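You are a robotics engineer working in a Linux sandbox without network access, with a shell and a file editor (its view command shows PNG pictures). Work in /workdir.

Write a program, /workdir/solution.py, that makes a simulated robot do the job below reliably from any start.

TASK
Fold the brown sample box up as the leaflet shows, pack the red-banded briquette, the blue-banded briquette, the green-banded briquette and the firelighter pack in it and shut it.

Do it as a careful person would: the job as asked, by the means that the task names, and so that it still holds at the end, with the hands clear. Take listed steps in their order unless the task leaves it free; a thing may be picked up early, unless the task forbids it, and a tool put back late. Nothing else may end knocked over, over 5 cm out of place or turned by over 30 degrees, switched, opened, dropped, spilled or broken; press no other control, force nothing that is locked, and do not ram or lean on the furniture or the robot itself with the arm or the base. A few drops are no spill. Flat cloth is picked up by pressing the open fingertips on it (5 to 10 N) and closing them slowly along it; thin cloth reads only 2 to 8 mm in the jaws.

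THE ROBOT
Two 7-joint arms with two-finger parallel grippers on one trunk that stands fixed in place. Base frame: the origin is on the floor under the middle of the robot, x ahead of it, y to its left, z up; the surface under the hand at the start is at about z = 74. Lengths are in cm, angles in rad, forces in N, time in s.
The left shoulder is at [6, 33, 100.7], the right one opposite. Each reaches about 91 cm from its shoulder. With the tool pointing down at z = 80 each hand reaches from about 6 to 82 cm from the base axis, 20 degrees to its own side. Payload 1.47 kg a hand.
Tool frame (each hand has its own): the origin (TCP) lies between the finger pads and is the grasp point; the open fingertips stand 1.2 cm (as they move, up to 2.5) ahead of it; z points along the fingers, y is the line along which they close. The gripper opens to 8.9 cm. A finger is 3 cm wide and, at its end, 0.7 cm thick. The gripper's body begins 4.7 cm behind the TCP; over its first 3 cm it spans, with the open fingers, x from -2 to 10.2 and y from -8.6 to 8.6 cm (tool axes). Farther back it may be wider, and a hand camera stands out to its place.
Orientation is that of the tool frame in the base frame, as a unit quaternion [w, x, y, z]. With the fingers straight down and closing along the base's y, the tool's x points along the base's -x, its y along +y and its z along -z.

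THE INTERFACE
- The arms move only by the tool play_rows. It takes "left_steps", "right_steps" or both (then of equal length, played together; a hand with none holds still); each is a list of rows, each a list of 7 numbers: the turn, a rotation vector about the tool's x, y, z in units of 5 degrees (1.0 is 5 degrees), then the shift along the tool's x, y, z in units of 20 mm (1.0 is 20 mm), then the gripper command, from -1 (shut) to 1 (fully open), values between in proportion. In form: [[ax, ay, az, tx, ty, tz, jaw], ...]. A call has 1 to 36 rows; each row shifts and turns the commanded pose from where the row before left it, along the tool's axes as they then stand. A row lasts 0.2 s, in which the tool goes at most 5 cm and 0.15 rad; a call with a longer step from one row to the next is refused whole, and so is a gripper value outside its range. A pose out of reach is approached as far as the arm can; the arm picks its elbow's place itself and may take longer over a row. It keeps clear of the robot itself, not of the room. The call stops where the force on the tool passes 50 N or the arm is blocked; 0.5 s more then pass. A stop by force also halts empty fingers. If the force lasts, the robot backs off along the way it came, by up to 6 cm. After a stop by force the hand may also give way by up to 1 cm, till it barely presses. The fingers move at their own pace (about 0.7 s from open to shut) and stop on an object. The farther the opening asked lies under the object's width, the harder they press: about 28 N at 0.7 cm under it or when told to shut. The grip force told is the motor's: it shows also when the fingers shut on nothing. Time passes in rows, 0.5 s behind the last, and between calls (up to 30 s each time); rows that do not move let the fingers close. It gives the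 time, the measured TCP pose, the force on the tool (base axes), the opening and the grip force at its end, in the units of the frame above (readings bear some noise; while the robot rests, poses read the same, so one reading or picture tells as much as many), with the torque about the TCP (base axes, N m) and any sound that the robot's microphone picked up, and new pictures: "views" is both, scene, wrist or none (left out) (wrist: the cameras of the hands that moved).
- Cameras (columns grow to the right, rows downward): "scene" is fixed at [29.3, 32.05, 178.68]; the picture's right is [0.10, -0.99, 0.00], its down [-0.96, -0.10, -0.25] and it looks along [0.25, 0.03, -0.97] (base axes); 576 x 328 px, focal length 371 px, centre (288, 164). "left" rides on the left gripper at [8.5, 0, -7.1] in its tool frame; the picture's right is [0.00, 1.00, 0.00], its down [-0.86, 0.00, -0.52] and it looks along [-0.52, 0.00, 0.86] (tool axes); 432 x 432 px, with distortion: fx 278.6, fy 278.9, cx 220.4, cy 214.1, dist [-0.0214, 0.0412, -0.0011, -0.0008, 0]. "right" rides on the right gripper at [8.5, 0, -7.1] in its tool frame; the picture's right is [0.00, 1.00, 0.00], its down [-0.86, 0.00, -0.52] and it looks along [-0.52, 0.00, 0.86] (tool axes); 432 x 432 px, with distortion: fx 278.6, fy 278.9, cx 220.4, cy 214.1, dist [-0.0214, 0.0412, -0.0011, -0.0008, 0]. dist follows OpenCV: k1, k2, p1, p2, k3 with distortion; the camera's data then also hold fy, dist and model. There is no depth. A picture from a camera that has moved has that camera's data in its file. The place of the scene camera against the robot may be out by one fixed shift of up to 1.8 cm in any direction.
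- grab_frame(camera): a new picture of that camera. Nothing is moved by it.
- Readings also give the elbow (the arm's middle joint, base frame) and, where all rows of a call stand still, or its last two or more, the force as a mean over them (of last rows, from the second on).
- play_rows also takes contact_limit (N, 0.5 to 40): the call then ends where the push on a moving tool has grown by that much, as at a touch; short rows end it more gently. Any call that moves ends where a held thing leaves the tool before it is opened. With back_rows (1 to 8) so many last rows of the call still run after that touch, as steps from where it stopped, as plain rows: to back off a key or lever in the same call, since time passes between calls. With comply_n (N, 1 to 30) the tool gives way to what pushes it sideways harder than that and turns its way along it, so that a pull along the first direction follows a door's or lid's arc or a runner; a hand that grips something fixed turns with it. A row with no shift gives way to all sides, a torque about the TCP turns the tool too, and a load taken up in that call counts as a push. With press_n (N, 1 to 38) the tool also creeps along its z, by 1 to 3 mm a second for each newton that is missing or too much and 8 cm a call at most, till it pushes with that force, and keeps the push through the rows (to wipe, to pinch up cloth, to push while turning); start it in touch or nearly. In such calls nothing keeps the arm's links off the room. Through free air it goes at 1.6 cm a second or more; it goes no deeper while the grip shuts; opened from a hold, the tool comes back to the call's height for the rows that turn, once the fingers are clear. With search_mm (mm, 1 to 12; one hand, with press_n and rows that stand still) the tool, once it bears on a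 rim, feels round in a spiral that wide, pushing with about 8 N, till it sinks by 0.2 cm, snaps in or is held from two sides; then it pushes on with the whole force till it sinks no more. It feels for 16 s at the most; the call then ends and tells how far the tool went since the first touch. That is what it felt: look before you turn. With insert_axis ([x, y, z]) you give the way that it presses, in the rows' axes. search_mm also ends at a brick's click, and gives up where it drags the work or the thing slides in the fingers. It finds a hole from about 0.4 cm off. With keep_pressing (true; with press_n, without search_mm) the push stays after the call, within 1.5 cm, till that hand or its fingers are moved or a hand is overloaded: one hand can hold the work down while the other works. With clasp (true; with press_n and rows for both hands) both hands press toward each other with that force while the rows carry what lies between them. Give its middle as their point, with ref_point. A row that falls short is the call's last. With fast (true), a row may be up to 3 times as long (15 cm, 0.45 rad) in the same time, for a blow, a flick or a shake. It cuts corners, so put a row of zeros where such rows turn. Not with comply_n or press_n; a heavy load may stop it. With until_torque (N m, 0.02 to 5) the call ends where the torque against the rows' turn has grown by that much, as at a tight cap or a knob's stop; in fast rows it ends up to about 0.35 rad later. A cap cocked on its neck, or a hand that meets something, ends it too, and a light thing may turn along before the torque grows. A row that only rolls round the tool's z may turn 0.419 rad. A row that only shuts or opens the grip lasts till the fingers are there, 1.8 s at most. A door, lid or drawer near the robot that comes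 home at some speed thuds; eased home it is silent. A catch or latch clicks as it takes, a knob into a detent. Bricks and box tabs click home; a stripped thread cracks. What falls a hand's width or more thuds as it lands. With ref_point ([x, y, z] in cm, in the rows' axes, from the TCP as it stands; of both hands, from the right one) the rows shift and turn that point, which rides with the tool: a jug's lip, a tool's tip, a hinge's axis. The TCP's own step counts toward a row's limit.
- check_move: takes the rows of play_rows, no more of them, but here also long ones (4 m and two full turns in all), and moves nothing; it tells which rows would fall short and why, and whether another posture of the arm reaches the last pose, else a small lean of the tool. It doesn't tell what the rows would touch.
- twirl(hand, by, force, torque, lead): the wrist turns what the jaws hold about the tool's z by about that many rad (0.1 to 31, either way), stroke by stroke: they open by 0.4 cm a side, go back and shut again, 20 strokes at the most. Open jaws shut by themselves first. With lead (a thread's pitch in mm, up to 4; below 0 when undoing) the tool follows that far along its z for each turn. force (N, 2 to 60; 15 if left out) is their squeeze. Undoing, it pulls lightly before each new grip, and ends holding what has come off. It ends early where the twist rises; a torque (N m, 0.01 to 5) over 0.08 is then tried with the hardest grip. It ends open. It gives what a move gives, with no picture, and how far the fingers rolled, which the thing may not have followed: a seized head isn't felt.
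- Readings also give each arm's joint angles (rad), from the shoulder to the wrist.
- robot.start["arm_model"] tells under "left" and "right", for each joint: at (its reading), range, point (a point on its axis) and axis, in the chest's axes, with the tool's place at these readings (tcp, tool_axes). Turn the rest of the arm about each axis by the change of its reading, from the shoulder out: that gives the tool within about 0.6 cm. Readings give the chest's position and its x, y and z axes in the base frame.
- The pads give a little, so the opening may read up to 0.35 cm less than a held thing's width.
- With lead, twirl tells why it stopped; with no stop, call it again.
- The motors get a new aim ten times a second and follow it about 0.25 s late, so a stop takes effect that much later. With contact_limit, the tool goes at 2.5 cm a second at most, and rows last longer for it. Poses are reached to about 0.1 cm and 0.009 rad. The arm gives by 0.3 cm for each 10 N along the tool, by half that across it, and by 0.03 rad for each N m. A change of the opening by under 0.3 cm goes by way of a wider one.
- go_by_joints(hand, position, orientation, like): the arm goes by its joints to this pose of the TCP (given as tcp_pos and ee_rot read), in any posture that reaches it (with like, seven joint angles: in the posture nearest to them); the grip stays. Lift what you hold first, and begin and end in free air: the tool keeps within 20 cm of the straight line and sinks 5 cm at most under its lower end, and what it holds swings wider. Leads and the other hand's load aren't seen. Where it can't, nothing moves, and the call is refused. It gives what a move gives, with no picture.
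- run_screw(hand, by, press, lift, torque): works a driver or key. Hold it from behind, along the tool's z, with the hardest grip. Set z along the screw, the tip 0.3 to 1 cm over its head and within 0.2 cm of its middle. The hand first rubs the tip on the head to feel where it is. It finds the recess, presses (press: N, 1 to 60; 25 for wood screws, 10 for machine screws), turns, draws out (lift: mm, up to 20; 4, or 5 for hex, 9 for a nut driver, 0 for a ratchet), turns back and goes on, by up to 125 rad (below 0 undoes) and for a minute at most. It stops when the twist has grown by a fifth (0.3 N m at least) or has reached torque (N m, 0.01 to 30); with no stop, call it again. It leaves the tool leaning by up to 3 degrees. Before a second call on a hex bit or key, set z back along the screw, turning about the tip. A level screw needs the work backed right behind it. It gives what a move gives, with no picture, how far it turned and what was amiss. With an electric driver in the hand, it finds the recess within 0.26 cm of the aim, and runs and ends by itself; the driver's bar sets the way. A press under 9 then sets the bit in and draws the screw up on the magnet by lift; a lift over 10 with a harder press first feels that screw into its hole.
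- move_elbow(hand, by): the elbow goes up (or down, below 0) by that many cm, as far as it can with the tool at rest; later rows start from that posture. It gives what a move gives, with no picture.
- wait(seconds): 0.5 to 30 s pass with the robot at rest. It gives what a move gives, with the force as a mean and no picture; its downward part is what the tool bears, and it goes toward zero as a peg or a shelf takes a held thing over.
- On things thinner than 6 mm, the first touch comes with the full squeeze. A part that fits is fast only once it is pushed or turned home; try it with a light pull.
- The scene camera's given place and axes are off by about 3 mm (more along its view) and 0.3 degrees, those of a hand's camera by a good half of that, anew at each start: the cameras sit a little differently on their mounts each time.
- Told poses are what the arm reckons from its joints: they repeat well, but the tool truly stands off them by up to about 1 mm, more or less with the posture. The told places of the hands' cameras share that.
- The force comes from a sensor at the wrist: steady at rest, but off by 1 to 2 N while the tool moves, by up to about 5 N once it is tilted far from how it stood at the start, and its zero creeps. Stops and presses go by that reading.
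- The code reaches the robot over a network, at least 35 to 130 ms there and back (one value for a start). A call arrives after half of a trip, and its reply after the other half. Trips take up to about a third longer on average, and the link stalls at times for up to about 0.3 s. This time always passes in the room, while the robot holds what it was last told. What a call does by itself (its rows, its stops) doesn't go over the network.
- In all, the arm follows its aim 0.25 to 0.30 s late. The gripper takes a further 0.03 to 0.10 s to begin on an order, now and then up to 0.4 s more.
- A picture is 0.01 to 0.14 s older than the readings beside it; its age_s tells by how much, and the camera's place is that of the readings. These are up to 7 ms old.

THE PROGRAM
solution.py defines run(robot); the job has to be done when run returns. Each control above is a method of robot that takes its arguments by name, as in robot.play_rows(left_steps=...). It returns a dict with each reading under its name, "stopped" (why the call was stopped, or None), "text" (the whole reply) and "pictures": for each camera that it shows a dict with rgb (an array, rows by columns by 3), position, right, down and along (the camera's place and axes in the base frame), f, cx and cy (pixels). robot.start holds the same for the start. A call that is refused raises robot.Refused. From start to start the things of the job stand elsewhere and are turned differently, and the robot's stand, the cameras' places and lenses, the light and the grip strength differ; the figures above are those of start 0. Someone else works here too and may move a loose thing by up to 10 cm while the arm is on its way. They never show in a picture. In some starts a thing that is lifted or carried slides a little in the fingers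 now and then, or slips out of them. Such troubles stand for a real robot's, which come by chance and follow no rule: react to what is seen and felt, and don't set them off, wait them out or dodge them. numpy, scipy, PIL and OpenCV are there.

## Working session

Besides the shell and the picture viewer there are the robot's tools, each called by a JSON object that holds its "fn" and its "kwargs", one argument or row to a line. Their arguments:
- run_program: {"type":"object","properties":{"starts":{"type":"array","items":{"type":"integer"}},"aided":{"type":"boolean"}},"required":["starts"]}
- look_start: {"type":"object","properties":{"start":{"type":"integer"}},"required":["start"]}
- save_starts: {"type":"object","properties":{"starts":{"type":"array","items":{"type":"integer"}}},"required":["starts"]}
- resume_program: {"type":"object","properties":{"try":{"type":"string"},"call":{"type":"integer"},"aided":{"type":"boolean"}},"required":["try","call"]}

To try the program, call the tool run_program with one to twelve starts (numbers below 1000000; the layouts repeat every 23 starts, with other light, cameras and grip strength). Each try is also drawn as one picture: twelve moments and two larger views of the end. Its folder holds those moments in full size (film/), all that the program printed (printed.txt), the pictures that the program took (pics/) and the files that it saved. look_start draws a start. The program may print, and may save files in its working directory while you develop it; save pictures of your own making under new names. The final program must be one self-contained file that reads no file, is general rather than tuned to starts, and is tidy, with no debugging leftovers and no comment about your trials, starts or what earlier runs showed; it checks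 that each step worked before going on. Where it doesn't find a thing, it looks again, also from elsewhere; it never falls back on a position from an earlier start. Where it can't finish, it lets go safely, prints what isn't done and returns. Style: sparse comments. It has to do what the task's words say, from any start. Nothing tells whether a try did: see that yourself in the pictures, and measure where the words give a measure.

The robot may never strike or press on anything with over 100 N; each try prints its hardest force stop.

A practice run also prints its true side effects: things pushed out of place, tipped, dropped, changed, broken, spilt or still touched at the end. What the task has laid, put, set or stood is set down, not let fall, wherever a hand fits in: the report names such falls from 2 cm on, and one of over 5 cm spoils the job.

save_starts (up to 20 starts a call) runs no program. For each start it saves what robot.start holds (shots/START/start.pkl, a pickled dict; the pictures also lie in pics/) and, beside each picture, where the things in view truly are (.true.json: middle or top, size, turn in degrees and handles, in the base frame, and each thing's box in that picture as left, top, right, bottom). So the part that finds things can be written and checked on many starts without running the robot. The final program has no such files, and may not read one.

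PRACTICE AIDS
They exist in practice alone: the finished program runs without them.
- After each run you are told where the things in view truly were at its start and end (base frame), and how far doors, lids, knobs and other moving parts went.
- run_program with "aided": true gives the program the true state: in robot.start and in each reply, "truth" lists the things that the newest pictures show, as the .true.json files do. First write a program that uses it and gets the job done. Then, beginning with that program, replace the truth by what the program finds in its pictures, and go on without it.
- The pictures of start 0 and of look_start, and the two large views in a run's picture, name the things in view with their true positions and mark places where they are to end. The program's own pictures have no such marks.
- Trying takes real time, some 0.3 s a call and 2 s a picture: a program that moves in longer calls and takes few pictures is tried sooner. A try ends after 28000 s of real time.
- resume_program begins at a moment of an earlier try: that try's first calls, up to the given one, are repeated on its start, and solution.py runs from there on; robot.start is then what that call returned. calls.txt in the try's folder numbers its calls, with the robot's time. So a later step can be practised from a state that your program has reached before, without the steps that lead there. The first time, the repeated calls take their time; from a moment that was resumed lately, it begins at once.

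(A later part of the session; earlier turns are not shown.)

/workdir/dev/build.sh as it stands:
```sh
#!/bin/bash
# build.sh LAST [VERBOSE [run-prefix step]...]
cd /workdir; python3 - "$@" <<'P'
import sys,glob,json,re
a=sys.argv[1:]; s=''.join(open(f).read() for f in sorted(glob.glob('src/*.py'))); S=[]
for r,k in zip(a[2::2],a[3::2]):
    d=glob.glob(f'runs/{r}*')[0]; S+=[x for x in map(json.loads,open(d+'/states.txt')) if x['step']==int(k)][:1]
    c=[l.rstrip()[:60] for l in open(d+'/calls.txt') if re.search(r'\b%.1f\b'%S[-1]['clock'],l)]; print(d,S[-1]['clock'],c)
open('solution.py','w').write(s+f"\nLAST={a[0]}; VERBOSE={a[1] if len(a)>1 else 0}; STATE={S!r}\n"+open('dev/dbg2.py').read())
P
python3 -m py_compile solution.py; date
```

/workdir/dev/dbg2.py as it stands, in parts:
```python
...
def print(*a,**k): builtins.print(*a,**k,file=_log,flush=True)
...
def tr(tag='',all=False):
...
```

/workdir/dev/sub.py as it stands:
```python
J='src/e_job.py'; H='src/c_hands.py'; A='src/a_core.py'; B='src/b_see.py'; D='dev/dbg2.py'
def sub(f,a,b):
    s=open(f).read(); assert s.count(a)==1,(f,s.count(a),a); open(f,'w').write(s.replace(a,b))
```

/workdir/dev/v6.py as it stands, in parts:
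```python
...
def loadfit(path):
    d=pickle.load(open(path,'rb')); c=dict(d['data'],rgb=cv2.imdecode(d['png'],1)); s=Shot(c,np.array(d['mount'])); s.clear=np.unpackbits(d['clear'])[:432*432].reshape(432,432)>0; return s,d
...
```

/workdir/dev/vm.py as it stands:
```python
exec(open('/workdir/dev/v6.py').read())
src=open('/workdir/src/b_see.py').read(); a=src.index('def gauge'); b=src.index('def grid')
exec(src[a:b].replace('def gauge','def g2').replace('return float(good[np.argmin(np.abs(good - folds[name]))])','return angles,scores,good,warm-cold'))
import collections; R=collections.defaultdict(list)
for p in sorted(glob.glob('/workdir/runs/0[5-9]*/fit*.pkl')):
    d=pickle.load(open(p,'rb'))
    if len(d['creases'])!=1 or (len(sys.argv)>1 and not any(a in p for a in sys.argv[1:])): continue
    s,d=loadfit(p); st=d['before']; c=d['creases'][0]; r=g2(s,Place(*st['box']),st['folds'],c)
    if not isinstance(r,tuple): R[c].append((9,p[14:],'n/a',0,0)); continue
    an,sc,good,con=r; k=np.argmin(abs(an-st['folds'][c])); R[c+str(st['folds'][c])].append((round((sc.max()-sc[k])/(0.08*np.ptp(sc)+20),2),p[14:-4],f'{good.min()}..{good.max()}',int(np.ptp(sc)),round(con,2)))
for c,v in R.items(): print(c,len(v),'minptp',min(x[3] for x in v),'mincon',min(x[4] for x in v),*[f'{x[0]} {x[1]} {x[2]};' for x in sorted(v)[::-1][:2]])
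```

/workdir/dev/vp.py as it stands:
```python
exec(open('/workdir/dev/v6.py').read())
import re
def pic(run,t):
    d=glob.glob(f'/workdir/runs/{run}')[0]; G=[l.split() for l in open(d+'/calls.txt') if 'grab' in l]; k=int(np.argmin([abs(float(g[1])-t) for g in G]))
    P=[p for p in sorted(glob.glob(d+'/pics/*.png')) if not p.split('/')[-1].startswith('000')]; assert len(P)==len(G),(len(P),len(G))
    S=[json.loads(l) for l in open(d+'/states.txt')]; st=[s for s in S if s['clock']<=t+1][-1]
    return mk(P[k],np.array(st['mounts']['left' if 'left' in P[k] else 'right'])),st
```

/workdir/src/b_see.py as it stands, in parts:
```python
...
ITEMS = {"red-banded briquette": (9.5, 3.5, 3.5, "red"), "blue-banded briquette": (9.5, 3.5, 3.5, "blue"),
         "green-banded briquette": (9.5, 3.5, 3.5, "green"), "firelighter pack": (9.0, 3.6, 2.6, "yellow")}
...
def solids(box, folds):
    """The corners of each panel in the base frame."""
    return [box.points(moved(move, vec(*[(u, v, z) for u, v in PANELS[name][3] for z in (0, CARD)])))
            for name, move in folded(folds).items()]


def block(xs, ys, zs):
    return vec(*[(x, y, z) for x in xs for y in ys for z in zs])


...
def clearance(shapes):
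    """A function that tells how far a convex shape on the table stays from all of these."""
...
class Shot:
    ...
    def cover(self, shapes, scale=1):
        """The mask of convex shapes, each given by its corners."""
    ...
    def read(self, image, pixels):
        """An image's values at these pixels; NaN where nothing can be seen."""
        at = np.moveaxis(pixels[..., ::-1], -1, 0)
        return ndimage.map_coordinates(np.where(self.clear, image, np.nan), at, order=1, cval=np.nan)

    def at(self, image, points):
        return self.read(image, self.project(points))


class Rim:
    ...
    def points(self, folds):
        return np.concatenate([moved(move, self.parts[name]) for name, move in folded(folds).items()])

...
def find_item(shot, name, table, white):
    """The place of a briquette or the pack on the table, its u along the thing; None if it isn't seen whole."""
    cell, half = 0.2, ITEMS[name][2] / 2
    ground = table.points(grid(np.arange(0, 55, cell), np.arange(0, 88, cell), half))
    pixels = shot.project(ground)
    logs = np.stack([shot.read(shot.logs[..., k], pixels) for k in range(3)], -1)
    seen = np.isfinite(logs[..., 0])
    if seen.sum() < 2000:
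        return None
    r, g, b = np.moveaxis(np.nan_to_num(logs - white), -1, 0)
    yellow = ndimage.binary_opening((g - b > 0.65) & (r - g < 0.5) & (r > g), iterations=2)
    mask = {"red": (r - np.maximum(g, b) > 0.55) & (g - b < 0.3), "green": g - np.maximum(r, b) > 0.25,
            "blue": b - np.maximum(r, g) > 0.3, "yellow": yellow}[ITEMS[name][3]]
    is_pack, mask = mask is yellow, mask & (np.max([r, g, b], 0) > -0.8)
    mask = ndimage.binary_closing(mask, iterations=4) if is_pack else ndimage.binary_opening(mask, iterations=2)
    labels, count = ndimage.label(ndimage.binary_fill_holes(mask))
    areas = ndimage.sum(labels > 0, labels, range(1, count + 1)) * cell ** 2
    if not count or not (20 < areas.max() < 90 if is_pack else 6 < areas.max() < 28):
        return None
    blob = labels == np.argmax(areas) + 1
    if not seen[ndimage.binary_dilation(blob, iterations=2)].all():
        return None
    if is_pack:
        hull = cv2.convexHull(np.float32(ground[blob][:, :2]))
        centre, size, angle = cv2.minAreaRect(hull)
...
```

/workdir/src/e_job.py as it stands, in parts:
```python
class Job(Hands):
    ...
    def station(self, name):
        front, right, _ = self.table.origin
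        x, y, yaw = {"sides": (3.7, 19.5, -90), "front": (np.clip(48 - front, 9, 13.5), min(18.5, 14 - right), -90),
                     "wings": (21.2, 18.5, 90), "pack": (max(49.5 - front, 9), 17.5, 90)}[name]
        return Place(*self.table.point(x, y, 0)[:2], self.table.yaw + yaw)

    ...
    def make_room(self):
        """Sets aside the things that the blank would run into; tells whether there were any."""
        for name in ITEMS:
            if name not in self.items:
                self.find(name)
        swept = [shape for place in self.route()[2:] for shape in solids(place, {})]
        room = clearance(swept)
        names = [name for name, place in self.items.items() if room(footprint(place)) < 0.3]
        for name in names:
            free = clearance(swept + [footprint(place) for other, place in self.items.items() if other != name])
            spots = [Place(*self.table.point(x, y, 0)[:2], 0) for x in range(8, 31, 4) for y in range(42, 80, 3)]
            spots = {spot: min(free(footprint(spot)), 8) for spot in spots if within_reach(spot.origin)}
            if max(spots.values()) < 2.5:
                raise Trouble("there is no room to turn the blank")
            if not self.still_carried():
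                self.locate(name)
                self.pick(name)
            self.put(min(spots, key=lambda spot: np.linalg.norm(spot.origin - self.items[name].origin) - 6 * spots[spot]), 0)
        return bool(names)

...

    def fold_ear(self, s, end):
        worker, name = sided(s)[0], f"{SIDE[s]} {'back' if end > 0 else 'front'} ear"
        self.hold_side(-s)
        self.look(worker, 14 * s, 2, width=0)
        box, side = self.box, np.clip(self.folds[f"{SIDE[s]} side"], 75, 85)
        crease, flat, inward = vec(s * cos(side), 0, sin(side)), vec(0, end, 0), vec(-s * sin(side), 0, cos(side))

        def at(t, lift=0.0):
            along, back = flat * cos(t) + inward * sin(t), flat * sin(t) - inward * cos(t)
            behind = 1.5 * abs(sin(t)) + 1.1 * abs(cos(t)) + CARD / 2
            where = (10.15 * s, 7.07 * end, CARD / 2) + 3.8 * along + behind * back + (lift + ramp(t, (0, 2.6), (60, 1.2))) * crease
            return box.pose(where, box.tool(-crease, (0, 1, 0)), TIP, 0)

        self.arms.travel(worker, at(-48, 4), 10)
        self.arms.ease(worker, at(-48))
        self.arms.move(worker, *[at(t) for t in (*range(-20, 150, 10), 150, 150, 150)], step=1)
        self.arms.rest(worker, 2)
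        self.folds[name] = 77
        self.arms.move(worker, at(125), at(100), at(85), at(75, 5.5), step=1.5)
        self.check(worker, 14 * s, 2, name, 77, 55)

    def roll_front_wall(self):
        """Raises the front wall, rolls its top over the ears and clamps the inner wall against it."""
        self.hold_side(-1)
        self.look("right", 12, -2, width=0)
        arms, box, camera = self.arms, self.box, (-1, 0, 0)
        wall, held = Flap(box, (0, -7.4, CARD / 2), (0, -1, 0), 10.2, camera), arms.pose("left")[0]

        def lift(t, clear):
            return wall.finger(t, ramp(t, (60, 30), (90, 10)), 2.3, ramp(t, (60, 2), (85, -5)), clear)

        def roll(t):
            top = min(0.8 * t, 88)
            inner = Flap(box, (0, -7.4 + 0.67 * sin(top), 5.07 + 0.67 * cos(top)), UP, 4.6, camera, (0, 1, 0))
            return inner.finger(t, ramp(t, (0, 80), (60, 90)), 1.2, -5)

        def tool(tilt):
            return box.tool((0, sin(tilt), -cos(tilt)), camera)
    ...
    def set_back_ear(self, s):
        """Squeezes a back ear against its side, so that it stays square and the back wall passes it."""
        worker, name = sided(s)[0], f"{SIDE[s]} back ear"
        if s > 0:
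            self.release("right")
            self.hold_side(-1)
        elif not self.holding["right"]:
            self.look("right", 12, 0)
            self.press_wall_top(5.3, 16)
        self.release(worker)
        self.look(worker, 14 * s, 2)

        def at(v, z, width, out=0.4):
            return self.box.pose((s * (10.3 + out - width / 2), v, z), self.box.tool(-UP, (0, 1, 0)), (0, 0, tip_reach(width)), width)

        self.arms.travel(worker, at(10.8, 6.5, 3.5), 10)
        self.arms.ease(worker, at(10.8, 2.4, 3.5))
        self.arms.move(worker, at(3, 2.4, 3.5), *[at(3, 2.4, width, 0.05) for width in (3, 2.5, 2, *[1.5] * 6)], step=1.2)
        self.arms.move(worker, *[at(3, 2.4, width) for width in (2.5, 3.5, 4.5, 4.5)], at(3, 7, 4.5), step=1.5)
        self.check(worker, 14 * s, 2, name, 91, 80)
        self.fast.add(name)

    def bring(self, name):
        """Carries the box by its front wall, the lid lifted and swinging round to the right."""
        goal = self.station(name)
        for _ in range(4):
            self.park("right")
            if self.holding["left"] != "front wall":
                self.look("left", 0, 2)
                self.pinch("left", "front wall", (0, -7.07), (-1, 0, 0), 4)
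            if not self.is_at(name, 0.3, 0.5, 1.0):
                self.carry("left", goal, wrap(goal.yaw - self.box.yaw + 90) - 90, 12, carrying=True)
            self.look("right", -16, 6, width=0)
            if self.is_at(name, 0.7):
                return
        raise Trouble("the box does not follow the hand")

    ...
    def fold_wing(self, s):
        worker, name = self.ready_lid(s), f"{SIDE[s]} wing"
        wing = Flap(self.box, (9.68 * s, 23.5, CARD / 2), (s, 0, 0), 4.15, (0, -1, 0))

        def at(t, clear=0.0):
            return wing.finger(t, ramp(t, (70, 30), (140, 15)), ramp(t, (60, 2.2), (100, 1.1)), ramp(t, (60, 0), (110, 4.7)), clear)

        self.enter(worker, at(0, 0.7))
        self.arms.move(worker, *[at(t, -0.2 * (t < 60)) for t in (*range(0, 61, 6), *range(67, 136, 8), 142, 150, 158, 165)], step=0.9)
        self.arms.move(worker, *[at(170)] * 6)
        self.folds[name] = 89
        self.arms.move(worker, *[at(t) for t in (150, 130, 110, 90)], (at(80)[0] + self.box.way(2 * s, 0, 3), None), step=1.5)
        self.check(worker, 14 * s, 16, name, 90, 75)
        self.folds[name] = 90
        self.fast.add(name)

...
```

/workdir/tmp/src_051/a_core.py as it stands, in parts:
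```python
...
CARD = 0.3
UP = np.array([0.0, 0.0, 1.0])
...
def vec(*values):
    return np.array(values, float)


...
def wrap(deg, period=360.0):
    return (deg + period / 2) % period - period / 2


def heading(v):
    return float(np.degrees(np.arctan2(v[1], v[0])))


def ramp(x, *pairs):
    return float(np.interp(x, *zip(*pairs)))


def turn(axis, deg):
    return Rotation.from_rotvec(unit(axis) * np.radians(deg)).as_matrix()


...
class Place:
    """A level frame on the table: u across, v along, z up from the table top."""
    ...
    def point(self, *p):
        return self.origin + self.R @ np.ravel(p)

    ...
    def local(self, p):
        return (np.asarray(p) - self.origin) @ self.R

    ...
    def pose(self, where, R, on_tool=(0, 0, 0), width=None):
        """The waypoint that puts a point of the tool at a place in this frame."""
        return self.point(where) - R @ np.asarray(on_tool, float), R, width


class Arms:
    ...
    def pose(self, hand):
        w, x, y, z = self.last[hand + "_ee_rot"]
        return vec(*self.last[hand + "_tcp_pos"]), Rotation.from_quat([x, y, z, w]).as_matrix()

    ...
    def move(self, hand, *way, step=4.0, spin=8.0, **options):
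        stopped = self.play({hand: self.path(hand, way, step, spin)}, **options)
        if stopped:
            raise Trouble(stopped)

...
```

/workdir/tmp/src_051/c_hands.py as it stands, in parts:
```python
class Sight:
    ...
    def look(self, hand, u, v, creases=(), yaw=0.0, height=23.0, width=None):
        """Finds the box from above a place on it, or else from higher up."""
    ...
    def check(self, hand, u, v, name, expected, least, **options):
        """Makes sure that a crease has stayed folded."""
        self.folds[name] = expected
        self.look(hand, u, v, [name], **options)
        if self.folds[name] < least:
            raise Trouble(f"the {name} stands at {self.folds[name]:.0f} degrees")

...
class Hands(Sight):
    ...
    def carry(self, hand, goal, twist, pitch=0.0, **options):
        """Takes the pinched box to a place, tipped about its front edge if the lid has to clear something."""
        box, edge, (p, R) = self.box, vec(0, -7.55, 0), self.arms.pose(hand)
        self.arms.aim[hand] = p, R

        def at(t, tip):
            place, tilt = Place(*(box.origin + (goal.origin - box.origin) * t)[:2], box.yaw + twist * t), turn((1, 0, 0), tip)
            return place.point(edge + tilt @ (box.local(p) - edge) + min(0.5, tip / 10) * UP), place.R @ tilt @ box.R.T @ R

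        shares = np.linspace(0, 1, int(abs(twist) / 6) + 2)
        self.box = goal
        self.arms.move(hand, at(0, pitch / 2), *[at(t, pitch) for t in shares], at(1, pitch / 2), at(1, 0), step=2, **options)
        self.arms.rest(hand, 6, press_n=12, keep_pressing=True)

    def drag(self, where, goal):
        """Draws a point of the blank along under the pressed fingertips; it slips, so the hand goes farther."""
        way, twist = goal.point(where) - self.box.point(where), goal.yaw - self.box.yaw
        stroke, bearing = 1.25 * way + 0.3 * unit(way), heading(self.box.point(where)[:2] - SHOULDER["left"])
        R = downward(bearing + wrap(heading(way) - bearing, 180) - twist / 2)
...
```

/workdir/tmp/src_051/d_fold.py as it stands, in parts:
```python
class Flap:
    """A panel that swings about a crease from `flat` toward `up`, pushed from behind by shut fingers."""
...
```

View /workdir/tmp/m.png

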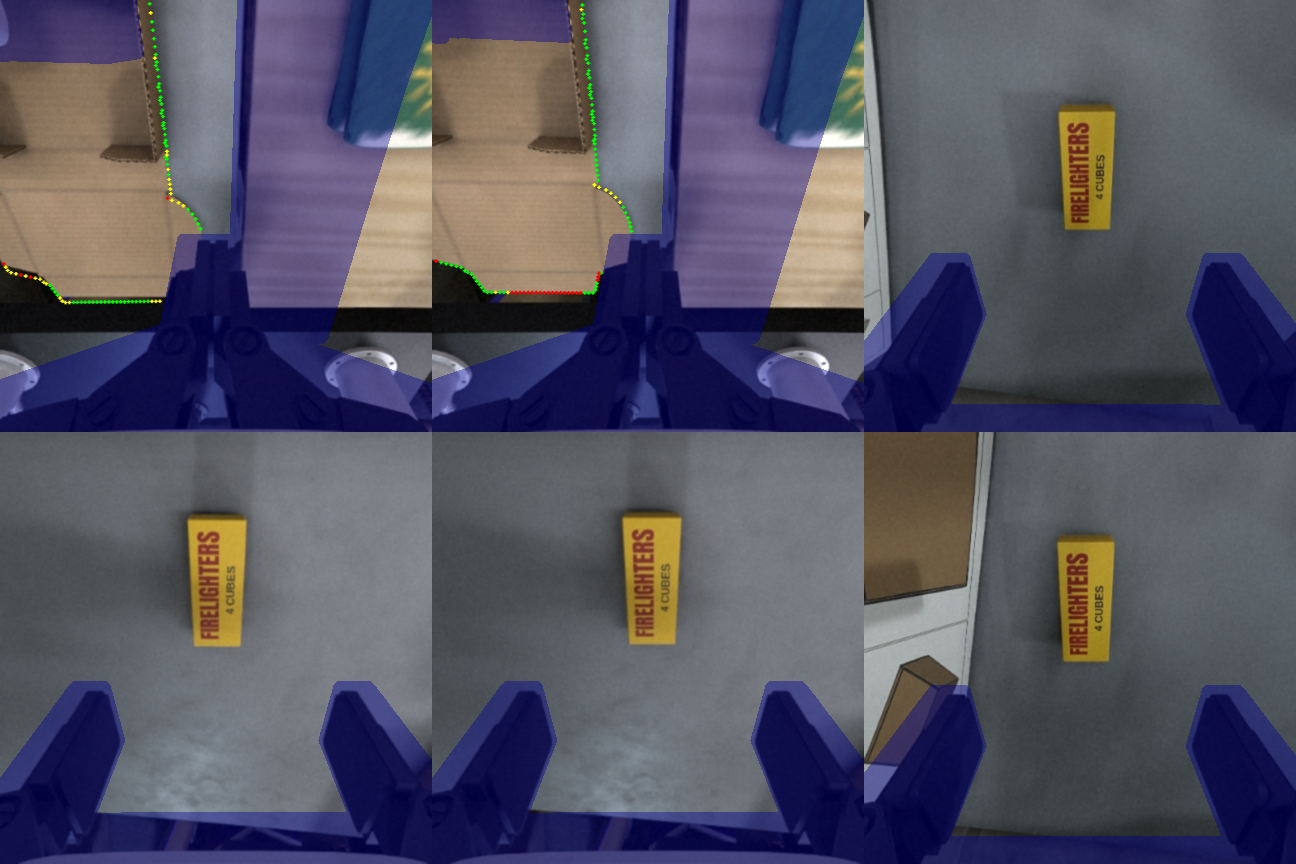

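```bash
cd /workdir && cat > dev/vi.py <<'P'
exec(open('/workdir/dev/vp.py').read())
from multiprocessing import Pool
def one(p):
    s,d=loadfit(p); st=d['before']; o=[]
    if not st['white'] or not st.get('packed'): return o
    if s.data['position'][2]>110 or abs(s.data['position'][1]-st['box'][1])>5: return o
    for n in st['packed']:
        t=d['truth'].get(n); f=find_item(s,n,Place(*st['table']),vec(*st['white']))
        o.append((p[14:],n[:3],None if f is None else np.r_[f.local(vec(*t['centre']))[:2],wrap(f.yaw-t['yaw'],180)]))
    return o
with Pool(2) as P: R=sum(P.map(one,[p for a in sys.argv[1:] for p in sorted(glob.glob(f'/workdir/runs/{a}*/fit*.pkl'))]),[])
for k in ('red','blu','gre','fir'):
    E=np.array([e for p,n,e in R if n==k and e is not None]); print(k,len(E),'missed',[p for p,n,e in R if n==k and e is None],'rms',np.sqrt((E**2).mean(0)),'max',np.abs(E).max(0))
for r,t in (('052_start235',923),('052_start237',937),('052_start237',985),('052_start235',955),('052_start237',942)):
    s,st=pic(r,t); f=find_item(s,'firelighter pack',Place(*st['table']),vec(*st['white'])); print(r,f and (f.origin[:2],round(f.yaw,1)))
P
python3 dev/vi.py 052; python3 - <<'P'
exec(open('dev/sub.py').read())
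sub(B,'''    yellow = ndimage.binary_opening((g - b > 0.65) & (r - g < 0.5) & (r > g), iterations=2)
''','''    yellow = (g - b > 0.65) & (r - g < 0.5) & (r > g)
    yellow &= ndimage.binary_dilation(ndimage.binary_opening(yellow, iterations=2), iterations=14)
''')
sub(B,'''    mask = ndimage.binary_closing(mask, iterations=4) if is_pack else ndimage.binary_opening(mask, iterations=2)
    labels, count = ndimage.label(ndimage.binary_fill_holes(mask))
''','''    mask = ndimage.binary_fill_holes(ndimage.binary_closing(mask, iterations=4) if is_pack else mask)
    labels, count = ndimage.label(ndimage.binary_opening(mask, iterations=2))
''')
sub(J,'''        self.folds[name] = 77
        self.arms.move(worker, at(125), at(100), at(85), at(75, 5.5), step=1.5)
        self.check(worker, 14 * s, 2, name, 77, 55)
''','''        self.folds[name] = 77
        self.arms.move(worker, at(125), at(100), at(85), at(75, 5.5), step=1.5)
        self.check_ear(worker, s, name, 77)
''')
sub(J,'''        self.check(worker, 14 * s, 2, name, 91, 80)
''','''        self.check_ear(worker, s, name, 91)
''')
sub(J,'''    def fold_ear(self, s, end):''','''    def check_ear(self, hand, s, name, expected):
        """A folded ear no longer shows in the box's outline."""
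        self.check(hand, 14 * s, 2, name, expected, -10)
        self.folds[name] = expected

    def fold_ear(self, s, end):''')
sub(J,'self.look("right", -16, 6, width=0)','self.look("right", -16, 14, width=0)')
sub(J,'''        wing = Flap(self.box, (9.68 * s, 23.5, CARD / 2), (s, 0, 0), 4.15, (0, -1, 0))
''','''        beyond = np.clip(self.table.local(self.box.point(15 * s, 0, 0))[0] + 2.2, 23.5, 24.4)
        wing = Flap(self.box, (9.68 * s, beyond, CARD / 2), (s, 0, 0), 4.15, (0, -1, 0))
''')
sub(J,'''2.3, ramp(t, (60, 2), (85, -5)), clear)''','''2.3, ramp(t, (60, start), (85, -5)), clear)''')
sub(J,'''arms.pose("left")[0]

        def lift(t, clear):''','''arms.pose("left")[0]
        start = np.clip(14.5 - box.origin[1], -2, 2)

        def lift(t, clear):''')
P
python3 dev/vi.py 052
```

```text
red 82 missed [] rms [0.238 0.286 4.829] max [ 0.397  0.589 16.   ]
blu 73 missed [] rms [0.199 0.186 9.41 ] max [ 0.375  0.46  22.   ]
gre 49 missed [] rms [0.224 0.093 3.534] max [ 0.395  0.206 10.   ]
fir 18 missed [] rms [0.498 0.19  0.   ] max [0.661 0.259 0.   ]
052_start235 (array([62.049, 47.179]), 117.1)
052_start237 None
052_start237 (array([69.207, 56.725]), 9.5)
052_start235 (array([69.313, 46.096]), 113.0)
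052_start237 (array([69.426, 56.811]), 9.5)
red 82 missed [] rms [0.238 0.286 4.829] max [ 0.397  0.589 16.   ]
blu 73 missed [] rms [0.199 0.186 9.41 ] max [ 0.375  0.46  22.   ]
gre 49 missed [] rms [0.224 0.093 3.534] max [ 0.395  0.206 10.   ]
fir 18 missed [] rms [0.498 0.196 0.   ] max [0.661 0.259 0.   ]
052_start235 (array([62.834, 47.529]), 105.1)
052_start237 (array([69.204, 56.741]), 9.5)
052_start237 (array([69.207, 56.725]), 9.5)
052_start235 (array([69.983, 46.35 ]), 103.5)
052_start237 (array([69.423, 56.827]), 9.5)
```

```bash
cd /workdir && python3 - <<'P'
exec(open('/workdir/dev/vp.py').read())
for d0 in sorted(glob.glob('runs/05[0-2]*')):
    for p in sorted(glob.glob(d0+'/fit*.pkl'),key=lambda p:-int(p.split('fit')[-1][:-4]))[:3]:
        s,d=loadfit(p); st=d['before']
        if d['creases'] or 'firelighter pack' not in st['items'] or st['folds'].get('lid',0)>5 or 'flap' not in st['folds']: continue
        box=Place(*d['after']['box']); w=vec(*st['white']); L=s.logs-w; r,g,b=np.moveaxis(L,-1,0)
        def reg(n,hx,hy,z):
            t=d['truth'][n]; return s.cover([Place(*t['centre'][:2],t['yaw']).points(block((-hx,hx),(-hy,hy),z))])
        card=s.cover(solids(box,d['after']['folds']))&s.clear
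        for n in ITEMS: card&=~reg(n,5.3,2.3,(0,4))
        pk=reg('firelighter pack',4,1.5,(2.9,)); 
        m=lambda n,v: np.median(v[reg(n,1,.8,(3.7,))]).round(2)
        print(d0[5:],'card g-b p50/99',np.percentile((g-b)[card],[50,99]).round(2),'yellow',np.percentile((g-b)[pk],70).round(2),np.percentile((r-g)[pk],30).round(2),'red',m('red-banded briquette',r-np.maximum(g,b)),'card r-g',np.percentile((r-g)[card],99).round(2),'gr',m('green-banded briquette',g-np.maximum(r,b)),'bl',m('blue-banded briquette',b-np.maximum(r,g)))
        break
P
```

```text
050_start172 card g-b p50/99 [0.27 0.35] yellow 1.03 0.23 red 0.95 card r-g 0.27 gr 0.51 bl 0.5
050_start198 card g-b p50/99 [0.25 0.33] yellow 1.0 0.22 red 0.96 card r-g 0.26 gr 0.49 bl 0.53
051_start24 card g-b p50/99 [0.26 0.34] yellow 0.96 0.23 red 0.96 card r-g 0.28 gr 0.52 bl 0.53
052_start232 card g-b p50/99 [0.26 0.35] yellow 1.0 0.22 red 0.95 card r-g 0.3 gr 0.5 bl 0.51
052_start233 card g-b p50/99 [0.25 0.36] yellow 0.95 0.22 red 0.96 card r-g 0.29 gr 0.52 bl 0.52
052_start234 card g-b p50/99 [0.27 0.34] yellow 0.97 0.21 red 0.97 card r-g 0.26 gr 0.52 bl 0.51
052_start235 card g-b p50/99 [0.26 0.35] yellow 0.97 0.22 red 0.95 card r-g 0.27 gr 0.5 bl 0.53
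052_start237 card g-b p50/99 [0.25 0.34] yellow 1.0 0.23 red 0.96 card r-g 0.28 gr 0.51 bl 0.55
052_start238 card g-b p50/99 [0.27 0.36] yellow 1.03 0.24 red 0.95 card r-g 0.27 gr 0.51 bl 0.54
052_start240 card g-b p50/99 [0.25 0.35] yellow 1.0 0.22 red 0.95 card r-g 0.29 gr 0.52 bl 0.52
052_start243 card g-b p50/99 [0.27 0.36] yellow 1.02 0.22 red 0.94 card r-g 0.3 gr 0.53 bl 0.52
052_start246 card g-b p50/99 [0.26 0.33] yellow 0.96 0.22 red 0.98 card r-g 0.27 gr 0.51 bl 0.52
```

```bash
cd /workdir && python3 - <<'P'
exec(open('dev/sub.py').read())
sub(H,'''        self.box = goal
        self.arms.move(hand, at(0, pitch / 2), *[at(t, pitch) for t in shares], at(1, pitch / 2), at(1, 0), step=2, **options)
''','''        try:
            self.arms.move(hand, at(0, pitch / 2), *[at(t, pitch) for t in shares], at(1, pitch / 2), at(1, 0), step=2, **options)
        finally:
            P, Q = self.arms.pose(hand)
            turned = heading(Q[:, 0]) - heading(R[:, 0])
            self.box = Place(*(P - turn(UP, turned) @ (p - box.origin))[:2], wrap(box.yaw + turned))
''')
sub(J,'''        room = clearance(swept)
''','''        swept.append(self.station("front").points(block((-17.5, 17.5), (-12, 31), (0,))))
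        room = clearance(swept)
''')
sub(J,'Sets aside the things that the blank would run into;','Sets aside the things that the blank or the fingers would run into;')
P
cat > dev/tr.sh <<'P'
#!/bin/bash
# troubles per run: tr.sh PREFIX
cd /workdir; for d in runs/$1*; do echo "## $d $(grep -E 'DONE|GAVE' $d/log.txt | sed -E 's/ (RS|LS|LFE|RFE|FW|WT|IW|LBE|RBE)=(8[4-9]|9[0-6])\b//g' | cut -c1-110)"; awk '/===/{s=$1" "$3} /Trouble|UNSURE|thud|straighten|CHECK/{print "  "s": "$0}' $d/log.txt | cut -c1-150 | head -${T:-8}; done
P
chmod +x dev/tr.sh; rm -rf tmp/src_053; cp -r src tmp/src_053; dev/build.sh 22 0
```

```text
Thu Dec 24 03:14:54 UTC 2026
```

{"fn": "run_program", "kwargs": {
  "starts": [239,242,245,247,248,249,250,251,252,259],
  "aided": true
}}

```text
start 239: the program ran to its end; ended at 958 s after 535 calls; force stops 0; side effects: none; picture: runs/053_start239/film.png
truly, at the start (base frame, cm): brown sample box middle [55.3, 6.0, 74.1], turned -117.0 degrees; red-banded briquette middle [41.4, 36.1, 75.7], turned 53.0 degrees; brown sample box inside top [55.4, 5.9, 74.3], turned -117.0 degrees; blue-banded briquette middle [41.5, 49.7, 75.7], turned 172.0 degrees; green-banded briquette middle [59.5, 30.5, 75.7], turned 5.0 degrees; firelighter pack middle [52.8, 39.7, 75.3], turned 95.0 degrees; brown sample box right front ear middle [40.7, -0.8, 74.1], turned to -0.0 degrees (shut 90.0, open 0.0); brown sample box wall top middle [44.0, 11.7, 74.1], turned to 0.0 degrees (shut 90.0, open 0.0); brown sample box inner wall middle [41.5, 12.9, 74.1], turned to 0.0 degrees (shut 90.0, open 0.0); brown sample box front wall middle [46.5, 10.4, 74.1], turned to -0.0 degrees (shut 90.0, open 0.0); brown sample box right side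 middle [49.6, -5.3, 74.1], turned to 0.0 degrees (shut 90.0, open 0.0); brown sample box left front ear middle [52.1, 21.7, 74.1], turned to -0.0 degrees (shut 90.0, open 0.0); brown sample box right back ear middle [58.3, -9.7, 74.1], turned to 0.0 degrees (shut 90.0, open 0.0); brown sample box back wall middle [64.1, 1.5, 74.1], turned to -0.0 degrees (shut 90.0, open 0.0); brown sample box left side middle [61.0, 17.2, 74.1], turned to 0.0 degrees (shut 90.0, open 0.0)
truly, at the end (base frame, cm): brown sample box middle [49.3, 8.4, 74.1], turned 91.0 degrees; red-banded briquette middle [49.4, 2.0, 76.1], turned 1.0 degrees; brown sample box inside top [49.1, 8.4, 74.3], turned 91.0 degrees; blue-banded briquette middle [49.1, 5.8, 76.0], turned -179.0 degrees; green-banded briquette middle [49.2, 9.3, 76.0], turned 1.0 degrees; firelighter pack middle [49.2, 14.7, 75.6], turned 1.0 degrees; folded green t-shirt middle [60.7, -27.0, 77.1], turned -89.0 degrees; brown sample box left lid wing middle [49.1, -1.3, 77.3], turned to 90.1 degrees (shut 90.0, open 0.0); brown sample box left side middle [49.4, -1.8, 76.6], turned to 89.7 degrees (shut 90.0, open 0.0); brown sample box left back ear middle [42.4, 0.9, 76.6], turned to 91.6 degrees (shut 90.0, open 0.0); folded green t-shirt middle [61.0, -26.5, 75.0], turned -91.0 degrees; brown sample box right lid wing middle [48.8, 18.1, 77.3], turned to 90.6 degrees (shut 90.0, open 0.0); brown sample box right side middle [49.2, 18.5, 76.6], turned to 89.6 degrees (shut 90.0, open 0.0); brown sample box right back ear middle [42.2, 15.7, 76.6], turned to 91.5 degrees (shut 90.0, open 0.0); brown sample box lid middle [48.6, 8.4, 79.1], turned to 91.7 degrees (shut 90.0, open 0.0); brown sample box back wall middle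 [41.8, 8.3, 76.6], turned to 87.6 degrees (shut 90.0, open 0.0)
truly, parts that move: brown sample box right front ear turns from 90 (shut) to 0 (open) degrees: -0 at the start, -78.9 to 146.1 on the way, 89.6 at the end; brown sample box wall top turns from 90 (shut) to 0 (open) degrees: 0 at the start, 0 to 97.4 on the way, 85.7 at the end; brown sample box inner wall turns from 90 (shut) to 0 (open) degrees: 0 at the start, 0 to 108.4 on the way, 93.4 at the end; brown sample box front wall turns from 90 (shut) to 0 (open) degrees: -0 at the start, -0.3 to 90.6 on the way, 89.4 at the end; brown sample box right side turns from 90 (shut) to 0 (open) degrees: 0 at the start, 0 to 161.3 on the way, 89.6 at the end; brown sample box left front ear turns from 90 (shut) to 0 (open) degrees: -0 at the start, -78.8 to 142.5 on the way, 89.6 at the end; brown sample box right back ear turns from 90 (shut) to 0 (open) degrees: 0 at the start, -78.9 to 168.9 on the way, 91.5 at the end; brown sample box back wall turns from 90 (shut) to 0 (open) degrees: -0 at the start, -0.1 to 87.6 on the way, 87.6 at the end

start 242: the program ran to its end; ended at 904 s after 509 calls; force stops 0; side effects: none; picture: runs/053_start242/film.png
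truly, at the start (base frame, cm): brown sample box middle [53.9, 18.1, 74.1], turned -105.0 degrees; red-banded briquette middle [44.2, 44.1, 75.7], turned -69.0 degrees; brown sample box inside top [54.1, 18.0, 74.3], turned -105.0 degrees; blue-banded briquette middle [42.9, 56.5, 75.7], turned 147.0 degrees; green-banded briquette middle [72.3, 48.6, 75.7], turned 103.0 degrees; firelighter pack middle [58.6, 58.5, 75.3], turned 13.0 degrees; brown sample box left front ear middle [47.4, 32.8, 74.1], turned to -0.0 degrees (shut 90.0, open 0.0); brown sample box right front ear middle [41.0, 8.4, 74.1], turned to -0.0 degrees (shut 90.0, open 0.0); brown sample box left side middle [57.1, 30.3, 74.1], turned to 0.0 degrees (shut 90.0, open 0.0); brown sample box right side middle [50.7, 5.9, 74.1], turned to 0.0 degrees (shut 90.0, open 0.0); brown sample box inner wall middle [39.0, 21.9, 74.1], turned to 0.0 degrees (shut 90.0, open 0.0); brown sample box wall top middle [41.6, 21.3, 74.1], turned to -0.0 degrees (shut 90.0, open 0.0); brown sample box front wall middle [44.3, 20.6, 74.1], turned to -0.0 degrees (shut 90.0, open 0.0); brown sample box right back ear middle [60.2, 3.4, 74.1], turned to 0.0 degrees (shut 90.0, open 0.0); brown sample box left back ear middle [66.6, 27.8, 74.1], turned to 0.0 degrees (shut 90.0, open 0.0); folded green t-shirt middle [60.7, -17.0, 77.1], turned -89.0 degrees
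truly, at the end (base frame, cm): brown sample box middle [49.6, 18.6, 74.1], turned 90.0 degrees; red-banded briquette middle [49.7, 12.5, 76.1], turned 1.0 degrees; brown sample box inside top [49.4, 18.6, 74.3], turned 90.0 degrees; blue-banded briquette middle [49.6, 16.0, 76.1], turned -179.0 degrees; green-banded briquette middle [49.5, 19.6, 76.1], turned -179.0 degrees; firelighter pack middle [49.6, 24.8, 75.6], turned 0.0 degrees; folded green t-shirt middle [60.7, -17.0, 77.1], turned -89.0 degrees; brown sample box left lid wing middle [49.3, 8.9, 77.3], turned to 89.3 degrees (shut 90.0, open 0.0); brown sample box left side middle [49.7, 8.5, 76.6], turned to 89.6 degrees (shut 90.0, open 0.0); brown sample box left back ear middle [42.5, 11.1, 76.6], turned to 89.5 degrees (shut 90.0, open 0.0); folded green t-shirt middle [61.0, -16.5, 75.0], turned -91.0 degrees; brown sample box right lid wing middle [49.1, 28.3, 77.3], turned to 90.5 degrees (shut 90.0, open 0.0); brown sample box right side middle [49.5, 28.8, 76.6], turned to 89.5 degrees (shut 90.0, open 0.0); brown sample box right back ear middle [42.4, 26.0, 76.6], turned to 89.4 degrees (shut 90.0, open 0.0); brown sample box lid middle [48.9, 18.6, 79.1], turned to 91.9 degrees (shut 90.0, open 0.0); brown sample box back wall middle [42.1, 18.6, 76.6], turned to 87.4 degrees (shut 90.0, open 0.0)
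truly, parts that move: brown sample box left front ear turns from 90 (shut) to 0 (open) degrees: -0 at the start, -78.8 to 143.6 on the way, 89.6 at the end; brown sample box right front ear turns from 90 (shut) to 0 (open) degrees: -0 at the start, -77.3 to 144.8 on the way, 89.6 at the end; brown sample box left side turns from 90 (shut) to 0 (open) degrees: 0 at the start, 0 to 161.3 on the way, 89.6 at the end; brown sample box right side turns from 90 (shut) to 0 (open) degrees: 0 at the start, 0 to 160.7 on the way, 89.5 at the end; brown sample box inner wall turns from 90 (shut) to 0 (open) degrees: 0 at the start, 0 to 109.6 on the way, 92.6 at the end; brown sample box wall top turns from 90 (shut) to 0 (open) degrees: -0 at the start, -0 to 97.3 on the way, 86.6 at the end; brown sample box front wall turns from 90 (shut) to 0 (open) degrees: -0 at the start, -0.2 to 90.6 on the way, 89.4 at the end; brown sample box right back ear turns from 90 (shut) to 0 (open) degrees: 0 at the start, -77.3 to 168.3 on the way, 89.4 at the end

start 245: the program ran to its end; ended at 981 s after 564 calls; force stops 0; side effects: none; picture: runs/053_start245/film.png
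truly, at the start (base frame, cm): brown sample box middle [52.7, 9.5, 74.1], turned -128.0 degrees; red-banded briquette middle [50.6, 42.8, 75.7], turned 160.0 degrees; brown sample box inside top [52.9, 9.4, 74.3], turned -128.0 degrees; blue-banded briquette middle [50.9, 32.8, 75.7], turned 115.0 degrees; green-banded briquette middle [67.0, 33.6, 75.7], turned 6.0 degrees; firelighter pack middle [39.3, 34.1, 75.3], turned 69.0 degrees; brown sample box right side middle [44.9, -0.4, 74.1], turned to -0.0 degrees (shut 90.0, open 0.0); brown sample box right front ear middle [37.1, 5.8, 74.1], turned to -0.0 degrees (shut 90.0, open 0.0); brown sample box right back ear middle [52.6, -6.4, 74.1], turned to 0.0 degrees (shut 90.0, open 0.0); brown sample box front wall middle [45.0, 15.7, 74.1], turned to -0.0 degrees (shut 90.0, open 0.0); brown sample box back wall middle [60.5, 3.4, 74.1], turned to 0.0 degrees (shut 90.0, open 0.0); brown sample box wall top middle [42.8, 17.4, 74.1], turned to 0.0 degrees (shut 90.0, open 0.0); brown sample box inner wall middle [40.6, 19.1, 74.1], turned to 0.0 degrees (shut 90.0, open 0.0); brown sample box right lid wing middle [60.9, -11.6, 74.1], turned to 0.0 degrees (shut 90.0, open 0.0); brown sample box left side middle [60.5, 19.4, 74.1], turned to -0.0 degrees (shut 90.0, open 0.0); brown sample box lid middle [67.8, -2.4, 74.1], turned to 0.0 degrees (shut 90.0, open 0.0)
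truly, at the end (base frame, cm): brown sample box middle [49.8, 8.7, 74.1], turned 90.0 degrees; red-banded briquette middle [49.8, 1.5, 76.1], turned -179.0 degrees; brown sample box inside top [49.6, 8.7, 74.3], turned 90.0 degrees; blue-banded briquette middle [49.7, 5.5, 76.1], turned -179.0 degrees; green-banded briquette middle [49.7, 9.1, 76.1], turned 1.0 degrees; firelighter pack middle [49.7, 14.8, 75.6], turned 0.0 degrees; folded green t-shirt middle [60.7, -27.0, 77.1], turned -89.0 degrees; brown sample box left lid wing middle [49.5, -1.0, 77.3], turned to 90.8 degrees (shut 90.0, open 0.0); brown sample box left side middle [49.9, -1.5, 76.6], turned to 89.6 degrees (shut 90.0, open 0.0); brown sample box left back ear middle [42.8, 1.2, 76.6], turned to 89.8 degrees (shut 90.0, open 0.0); folded green t-shirt middle [61.0, -26.5, 75.0], turned -91.0 degrees; brown sample box right lid wing middle [49.3, 18.4, 77.3], turned to 89.6 degrees (shut 90.0, open 0.0); brown sample box right side middle [49.7, 18.9, 76.6], turned to 89.6 degrees (shut 90.0, open 0.0); brown sample box right back ear middle [42.7, 16.0, 76.6], turned to 89.9 degrees (shut 90.0, open 0.0); brown sample box lid middle [49.1, 8.7, 79.1], turned to 91.9 degrees (shut 90.0, open 0.0); brown sample box back wall middle [42.3, 8.6, 76.6], turned to 87.4 degrees (shut 90.0, open 0.0)
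truly, parts that move: brown sample box right side turns from 90 (shut) to 0 (open) degrees: -0 at the start, -0 to 161.2 on the way, 89.6 at the end; brown sample box right front ear turns from 90 (shut) to 0 (open) degrees: -0 at the start, -78.8 to 143.1 on the way, 89.6 at the end; brown sample box right back ear turns from 90 (shut) to 0 (open) degrees: 0 at the start, -78.8 to 168.9 on the way, 89.9 at the end; brown sample box front wall turns from 90 (shut) to 0 (open) degrees: -0 at the start, -0.6 to 90.6 on the way, 89.4 at the end; brown sample box back wall turns from 90 (shut) to 0 (open) degrees: 0 at the start, -0.1 to 87.4 on the way, 87.4 at the end; brown sample box wall top turns from 90 (shut) to 0 (open) degrees: 0 at the start, 0 to 97.1 on the way, 84.7 at the end; brown sample box inner wall turns from 90 (shut) to 0 (open) degrees: 0 at the start, 0 to 106.8 on the way, 94.4 at the end; brown sample box right lid wing turns from 90 (shut) to 0 (open) degrees: 0 at the start, 0 to 166 on the way, 89.6 at the end

start 247: the program ran to its end; ended at 974 s after 525 calls; force stops 0; side effects: none; picture: runs/053_start247/film.png
truly, at the start (base frame, cm): brown sample box middle [52.0, 18.3, 74.1], turned -107.0 degrees; red-banded briquette middle [41.3, 37.4, 75.7], turned 11.0 degrees; brown sample box inside top [52.2, 18.2, 74.3], turned -107.0 degrees; blue-banded briquette middle [48.3, 51.9, 75.7], turned -177.0 degrees; green-banded briquette middle [53.2, 37.5, 75.7], turned 18.0 degrees; firelighter pack middle [65.7, 43.3, 75.3], turned 174.0 degrees; brown sample box right side middle [48.4, 6.2, 74.1], turned to 0.0 degrees (shut 90.0, open 0.0); brown sample box right front ear middle [38.8, 9.1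, 74.1], turned to -0.0 degrees (shut 90.0, open 0.0); brown sample box right back ear middle [57.8, 3.4, 74.1], turned to 0.0 degrees (shut 90.0, open 0.0); brown sample box front wall middle [42.6, 21.1, 74.1], turned to -0.0 degrees (shut 90.0, open 0.0); brown sample box wall top middle [39.9, 21.9, 74.1], turned to -0.0 degrees (shut 90.0, open 0.0); brown sample box back wall middle [61.5, 15.5, 74.1], turned to -0.0 degrees (shut 90.0, open 0.0); brown sample box inner wall middle [37.3, 22.7, 74.1], turned to -0.0 degrees (shut 90.0, open 0.0); brown sample box left front ear middle [46.1, 33.2, 74.1], turned to -0.0 degrees (shut 90.0, open 0.0); brown sample box right lid wing middle [67.4, 1.6, 74.1], turned to 0.0 degrees (shut 90.0, open 0.0); brown sample box lid middle [70.4, 12.8, 74.1], turned to -0.0 degrees (shut 90.0, open 0.0)
truly, at the end (base frame, cm): brown sample box middle [49.7, 13.9, 74.1], turned 90.0 degrees; red-banded briquette middle [49.7, 7.1, 76.0], turned 1.0 degrees; brown sample box inside top [49.5, 13.9, 74.3], turned 90.0 degrees; blue-banded briquette middle [49.6, 10.5, 76.0], turned -179.0 degrees; green-banded briquette middle [49.5, 14.0, 76.0], turned 1.0 degrees; firelighter pack middle [49.5, 19.4, 75.6], turned 180.0 degrees; folded green t-shirt middle [60.7, -22.0, 77.1], turned -89.0 degrees; brown sample box left lid wing middle [49.4, 4.2, 77.3], turned to 90.3 degrees (shut 90.0, open 0.0); brown sample box left side middle [49.8, 3.7, 76.6], turned to 89.6 degrees (shut 90.0, open 0.0); brown sample box left back ear middle [42.7, 6.4, 76.6], turned to 90.1 degrees (shut 90.0, open 0.0); folded green t-shirt middle [61.0, -21.5, 75.0], turned -91.0 degrees; brown sample box right lid wing middle [49.2, 23.5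, 77.3], turned to 91.8 degrees (shut 90.0, open 0.0); brown sample box right side middle [49.6, 24.0, 76.6], turned to 89.6 degrees (shut 90.0, open 0.0); brown sample box right back ear middle [42.5, 21.2, 76.6], turned to 90.2 degrees (shut 90.0, open 0.0); brown sample box lid middle [49.0, 13.9, 79.2], turned to 91.6 degrees (shut 90.0, open 0.0); brown sample box back wall middle [42.2, 13.8, 76.6], turned to 87.4 degrees (shut 90.0, open 0.0)
truly, parts that move: brown sample box right side turns from 90 (shut) to 0 (open) degrees: 0 at the start, 0 to 161.1 on the way, 89.6 at the end; brown sample box right front ear turns from 90 (shut) to 0 (open) degrees: -0 at the start, -78.7 to 94 on the way, 89.6 at the end; brown sample box right back ear turns from 90 (shut) to 0 (open) degrees: 0 at the start, -78.6 to 170.9 on the way, 90.2 at the end; brown sample box front wall turns from 90 (shut) to 0 (open) degrees: -0 at the start, -0.3 to 90.6 on the way, 89.4 at the end; brown sample box wall top turns from 90 (shut) to 0 (open) degrees: -0 at the start, -0 to 96.4 on the way, 85.7 at the end; brown sample box back wall turns from 90 (shut) to 0 (open) degrees: -0 at the start, -0.1 to 87.4 on the way, 87.4 at the end; brown sample box inner wall turns from 90 (shut) to 0 (open) degrees: -0 at the start, -0 to 107.6 on the way, 93.4 at the end; brown sample box left front ear turns from 90 (shut) to 0 (open) degrees: -0 at the start, -78.8 to 144.5 on the way, 89.6 at the end

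start 248: the program ran to its end; ended at 1028 s after 565 calls; force stops 0; side effects: none; picture: runs/053_start248/film.png
truly, at the start (base frame, cm): brown sample box middle [58.1, 6.4, 74.1], turned -56.0 degrees; red-banded briquette middle [54.6, 48.5, 75.7], turned -57.0 degrees; brown sample box inside top [58.3, 6.5, 74.3], turned -56.0 degrees; blue-banded briquette middle [54.5, 33.0, 75.7], turned -180.0 degrees; green-banded briquette middle [42.8, 40.2, 75.7], turned -9.0 degrees; firelighter pack middle [65.6, 37.9, 75.3], turned -67.0 degrees; brown sample box front wall middle [49.9, 1.0, 74.1], turned to -0.0 degrees (shut 90.0, open 0.0); brown sample box wall top middle [47.6, -0.5, 74.1], turned to -0.0 degrees (shut 90.0, open 0.0); brown sample box inner wall middle [45.3, -2.1, 74.1], turned to 0.0 degrees (shut 90.0, open 0.0); brown sample box left front ear middle [42.8, 11.4, 74.1], turned to -0.0 degrees (shut 90.0, open 0.0); brown sample box left side middle [51.2, 17.0, 74.1], turned to 0.0 degrees (shut 90.0, open 0.0); brown sample box right front ear middle [56.8, -9.6, 74.1], turned to -0.0 degrees (shut 90.0, open 0.0); brown sample box right side middle [65.1, -4.1, 74.1], turned to 0.0 degrees (shut 90.0, open 0.0); brown sample box back wall middle [66.4, 11.9, 74.1], turned to -0.0 degrees (shut 90.0, open 0.0); brown sample box left back ear middle [59.3, 22.4, 74.1], turned to 0.0 degrees (shut 90.0, open 0.0); brown sample box left lid wing middle [68.0, 26.9, 74.1], turned to 0.0 degrees (shut 90.0, open 0.0)
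truly, at the end (base frame, cm): brown sample box middle [49.5, 8.6, 74.1], turned 91.0 degrees; red-banded briquette middle [49.7, 2.0, 76.1], turned 1.0 degrees; brown sample box inside top [49.3, 8.6, 74.3], turned 91.0 degrees; blue-banded briquette middle [49.4, 5.8, 76.1], turned -179.0 degrees; green-banded briquette middle [49.5, 9.7, 76.1], turned 1.0 degrees; firelighter pack middle [49.7, 15.2, 75.6], turned 1.0 degrees; folded green t-shirt middle [60.7, -27.0, 77.1], turned -89.0 degrees; brown sample box left lid wing middle [49.2, -1.1, 77.3], turned to 91.2 degrees (shut 90.0, open 0.0); brown sample box left side middle [49.6, -1.6, 76.6], turned to 89.6 degrees (shut 90.0, open 0.0); brown sample box left back ear middle [42.5, 1.1, 76.6], turned to 90.2 degrees (shut 90.0, open 0.0); folded green t-shirt middle [61.0, -26.6, 75.0], turned -91.0 degrees; brown sample box right lid wing middle [49.0, 18.3, 77.3], turned to 90.6 degrees (shut 90.0, open 0.0); brown sample box right side middle [49.3, 18.8, 76.6], turned to 89.6 degrees (shut 90.0, open 0.0); brown sample box lid middle [48.7, 8.6, 79.2], turned to 91.5 degrees (shut 90.0, open 0.0); brown sample box right back ear middle [42.3, 15.9, 76.6], turned to 90.1 degrees (shut 90.0, open 0.0); brown sample box back wall middle [41.9, 8.5, 76.6], turned to 87.4 degrees (shut 90.0, open 0.0)
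truly, parts that move: brown sample box front wall turns from 90 (shut) to 0 (open) degrees: -0 at the start, -0.2 to 90.6 on the way, 89.4 at the end; brown sample box wall top turns from 90 (shut) to 0 (open) degrees: -0 at the start, -0 to 97.5 on the way, 84.4 at the end; brown sample box inner wall turns from 90 (shut) to 0 (open) degrees: 0 at the start, 0 to 107.7 on the way, 94.7 at the end; brown sample box left front ear turns from 90 (shut) to 0 (open) degrees: -0 at the start, -78.5 to 142.1 on the way, 89.6 at the end; brown sample box left side turns from 90 (shut) to 0 (open) degrees: 0 at the start, 0 to 161 on the way, 89.6 at the end; brown sample box right front ear turns from 90 (shut) to 0 (open) degrees: -0 at the start, -78.9 to 142.2 on the way, 89.6 at the end; brown sample box right side turns from 90 (shut) to 0 (open) degrees: 0 at the start, 0 to 161.4 on the way, 89.6 at the end; brown sample box back wall turns from 90 (shut) to 0 (open) degrees: -0 at the start, -0.1 to 87.4 on the way, 87.4 at the end

start 249: the program ran to its end; ended at 938 s after 545 calls; force stops 0; side effects: none; picture: runs/053_start249/film.png
truly, at the start (base frame, cm): brown sample box middle [53.4, 6.2, 74.1], turned -75.0 degrees; red-banded briquette middle [42.9, 32.7, 75.7], turned 115.0 degrees; brown sample box inside top [53.6, 6.2, 74.3], turned -75.0 degrees; blue-banded briquette middle [59.9, 52.1, 75.7], turned 162.0 degrees; green-banded briquette middle [56.1, 35.0, 75.7], turned 4.0 degrees; firelighter pack middle [57.4, 44.1, 75.3], turned -169.0 degrees; brown sample box front wall middle [43.9, 3.6, 74.1], turned to -0.0 degrees (shut 90.0, open 0.0); brown sample box right front ear middle [47.1, -8.6, 74.1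], turned to -0.0 degrees (shut 90.0, open 0.0); brown sample box wall top middle [41.2, 2.8, 74.1], turned to -0.0 degrees (shut 90.0, open 0.0); brown sample box inner wall middle [38.5, 2.1, 74.1], turned to -0.0 degrees (shut 90.0, open 0.0); brown sample box right side middle [56.7, -6.0, 74.1], turned to 0.0 degrees (shut 90.0, open 0.0); brown sample box left front ear middle [40.5, 15.7, 74.1], turned to -0.0 degrees (shut 90.0, open 0.0); brown sample box back wall middle [62.9, 8.8, 74.1], turned to -0.0 degrees (shut 90.0, open 0.0); brown sample box right back ear middle [66.2, -3.4, 74.1], turned to 0.0 degrees (shut 90.0, open 0.0); brown sample box left side middle [50.1, 18.3, 74.1], turned to 0.0 degrees (shut 90.0, open 0.0); folded green t-shirt middle [60.7, -27.0, 77.1], turned -89.0 degrees
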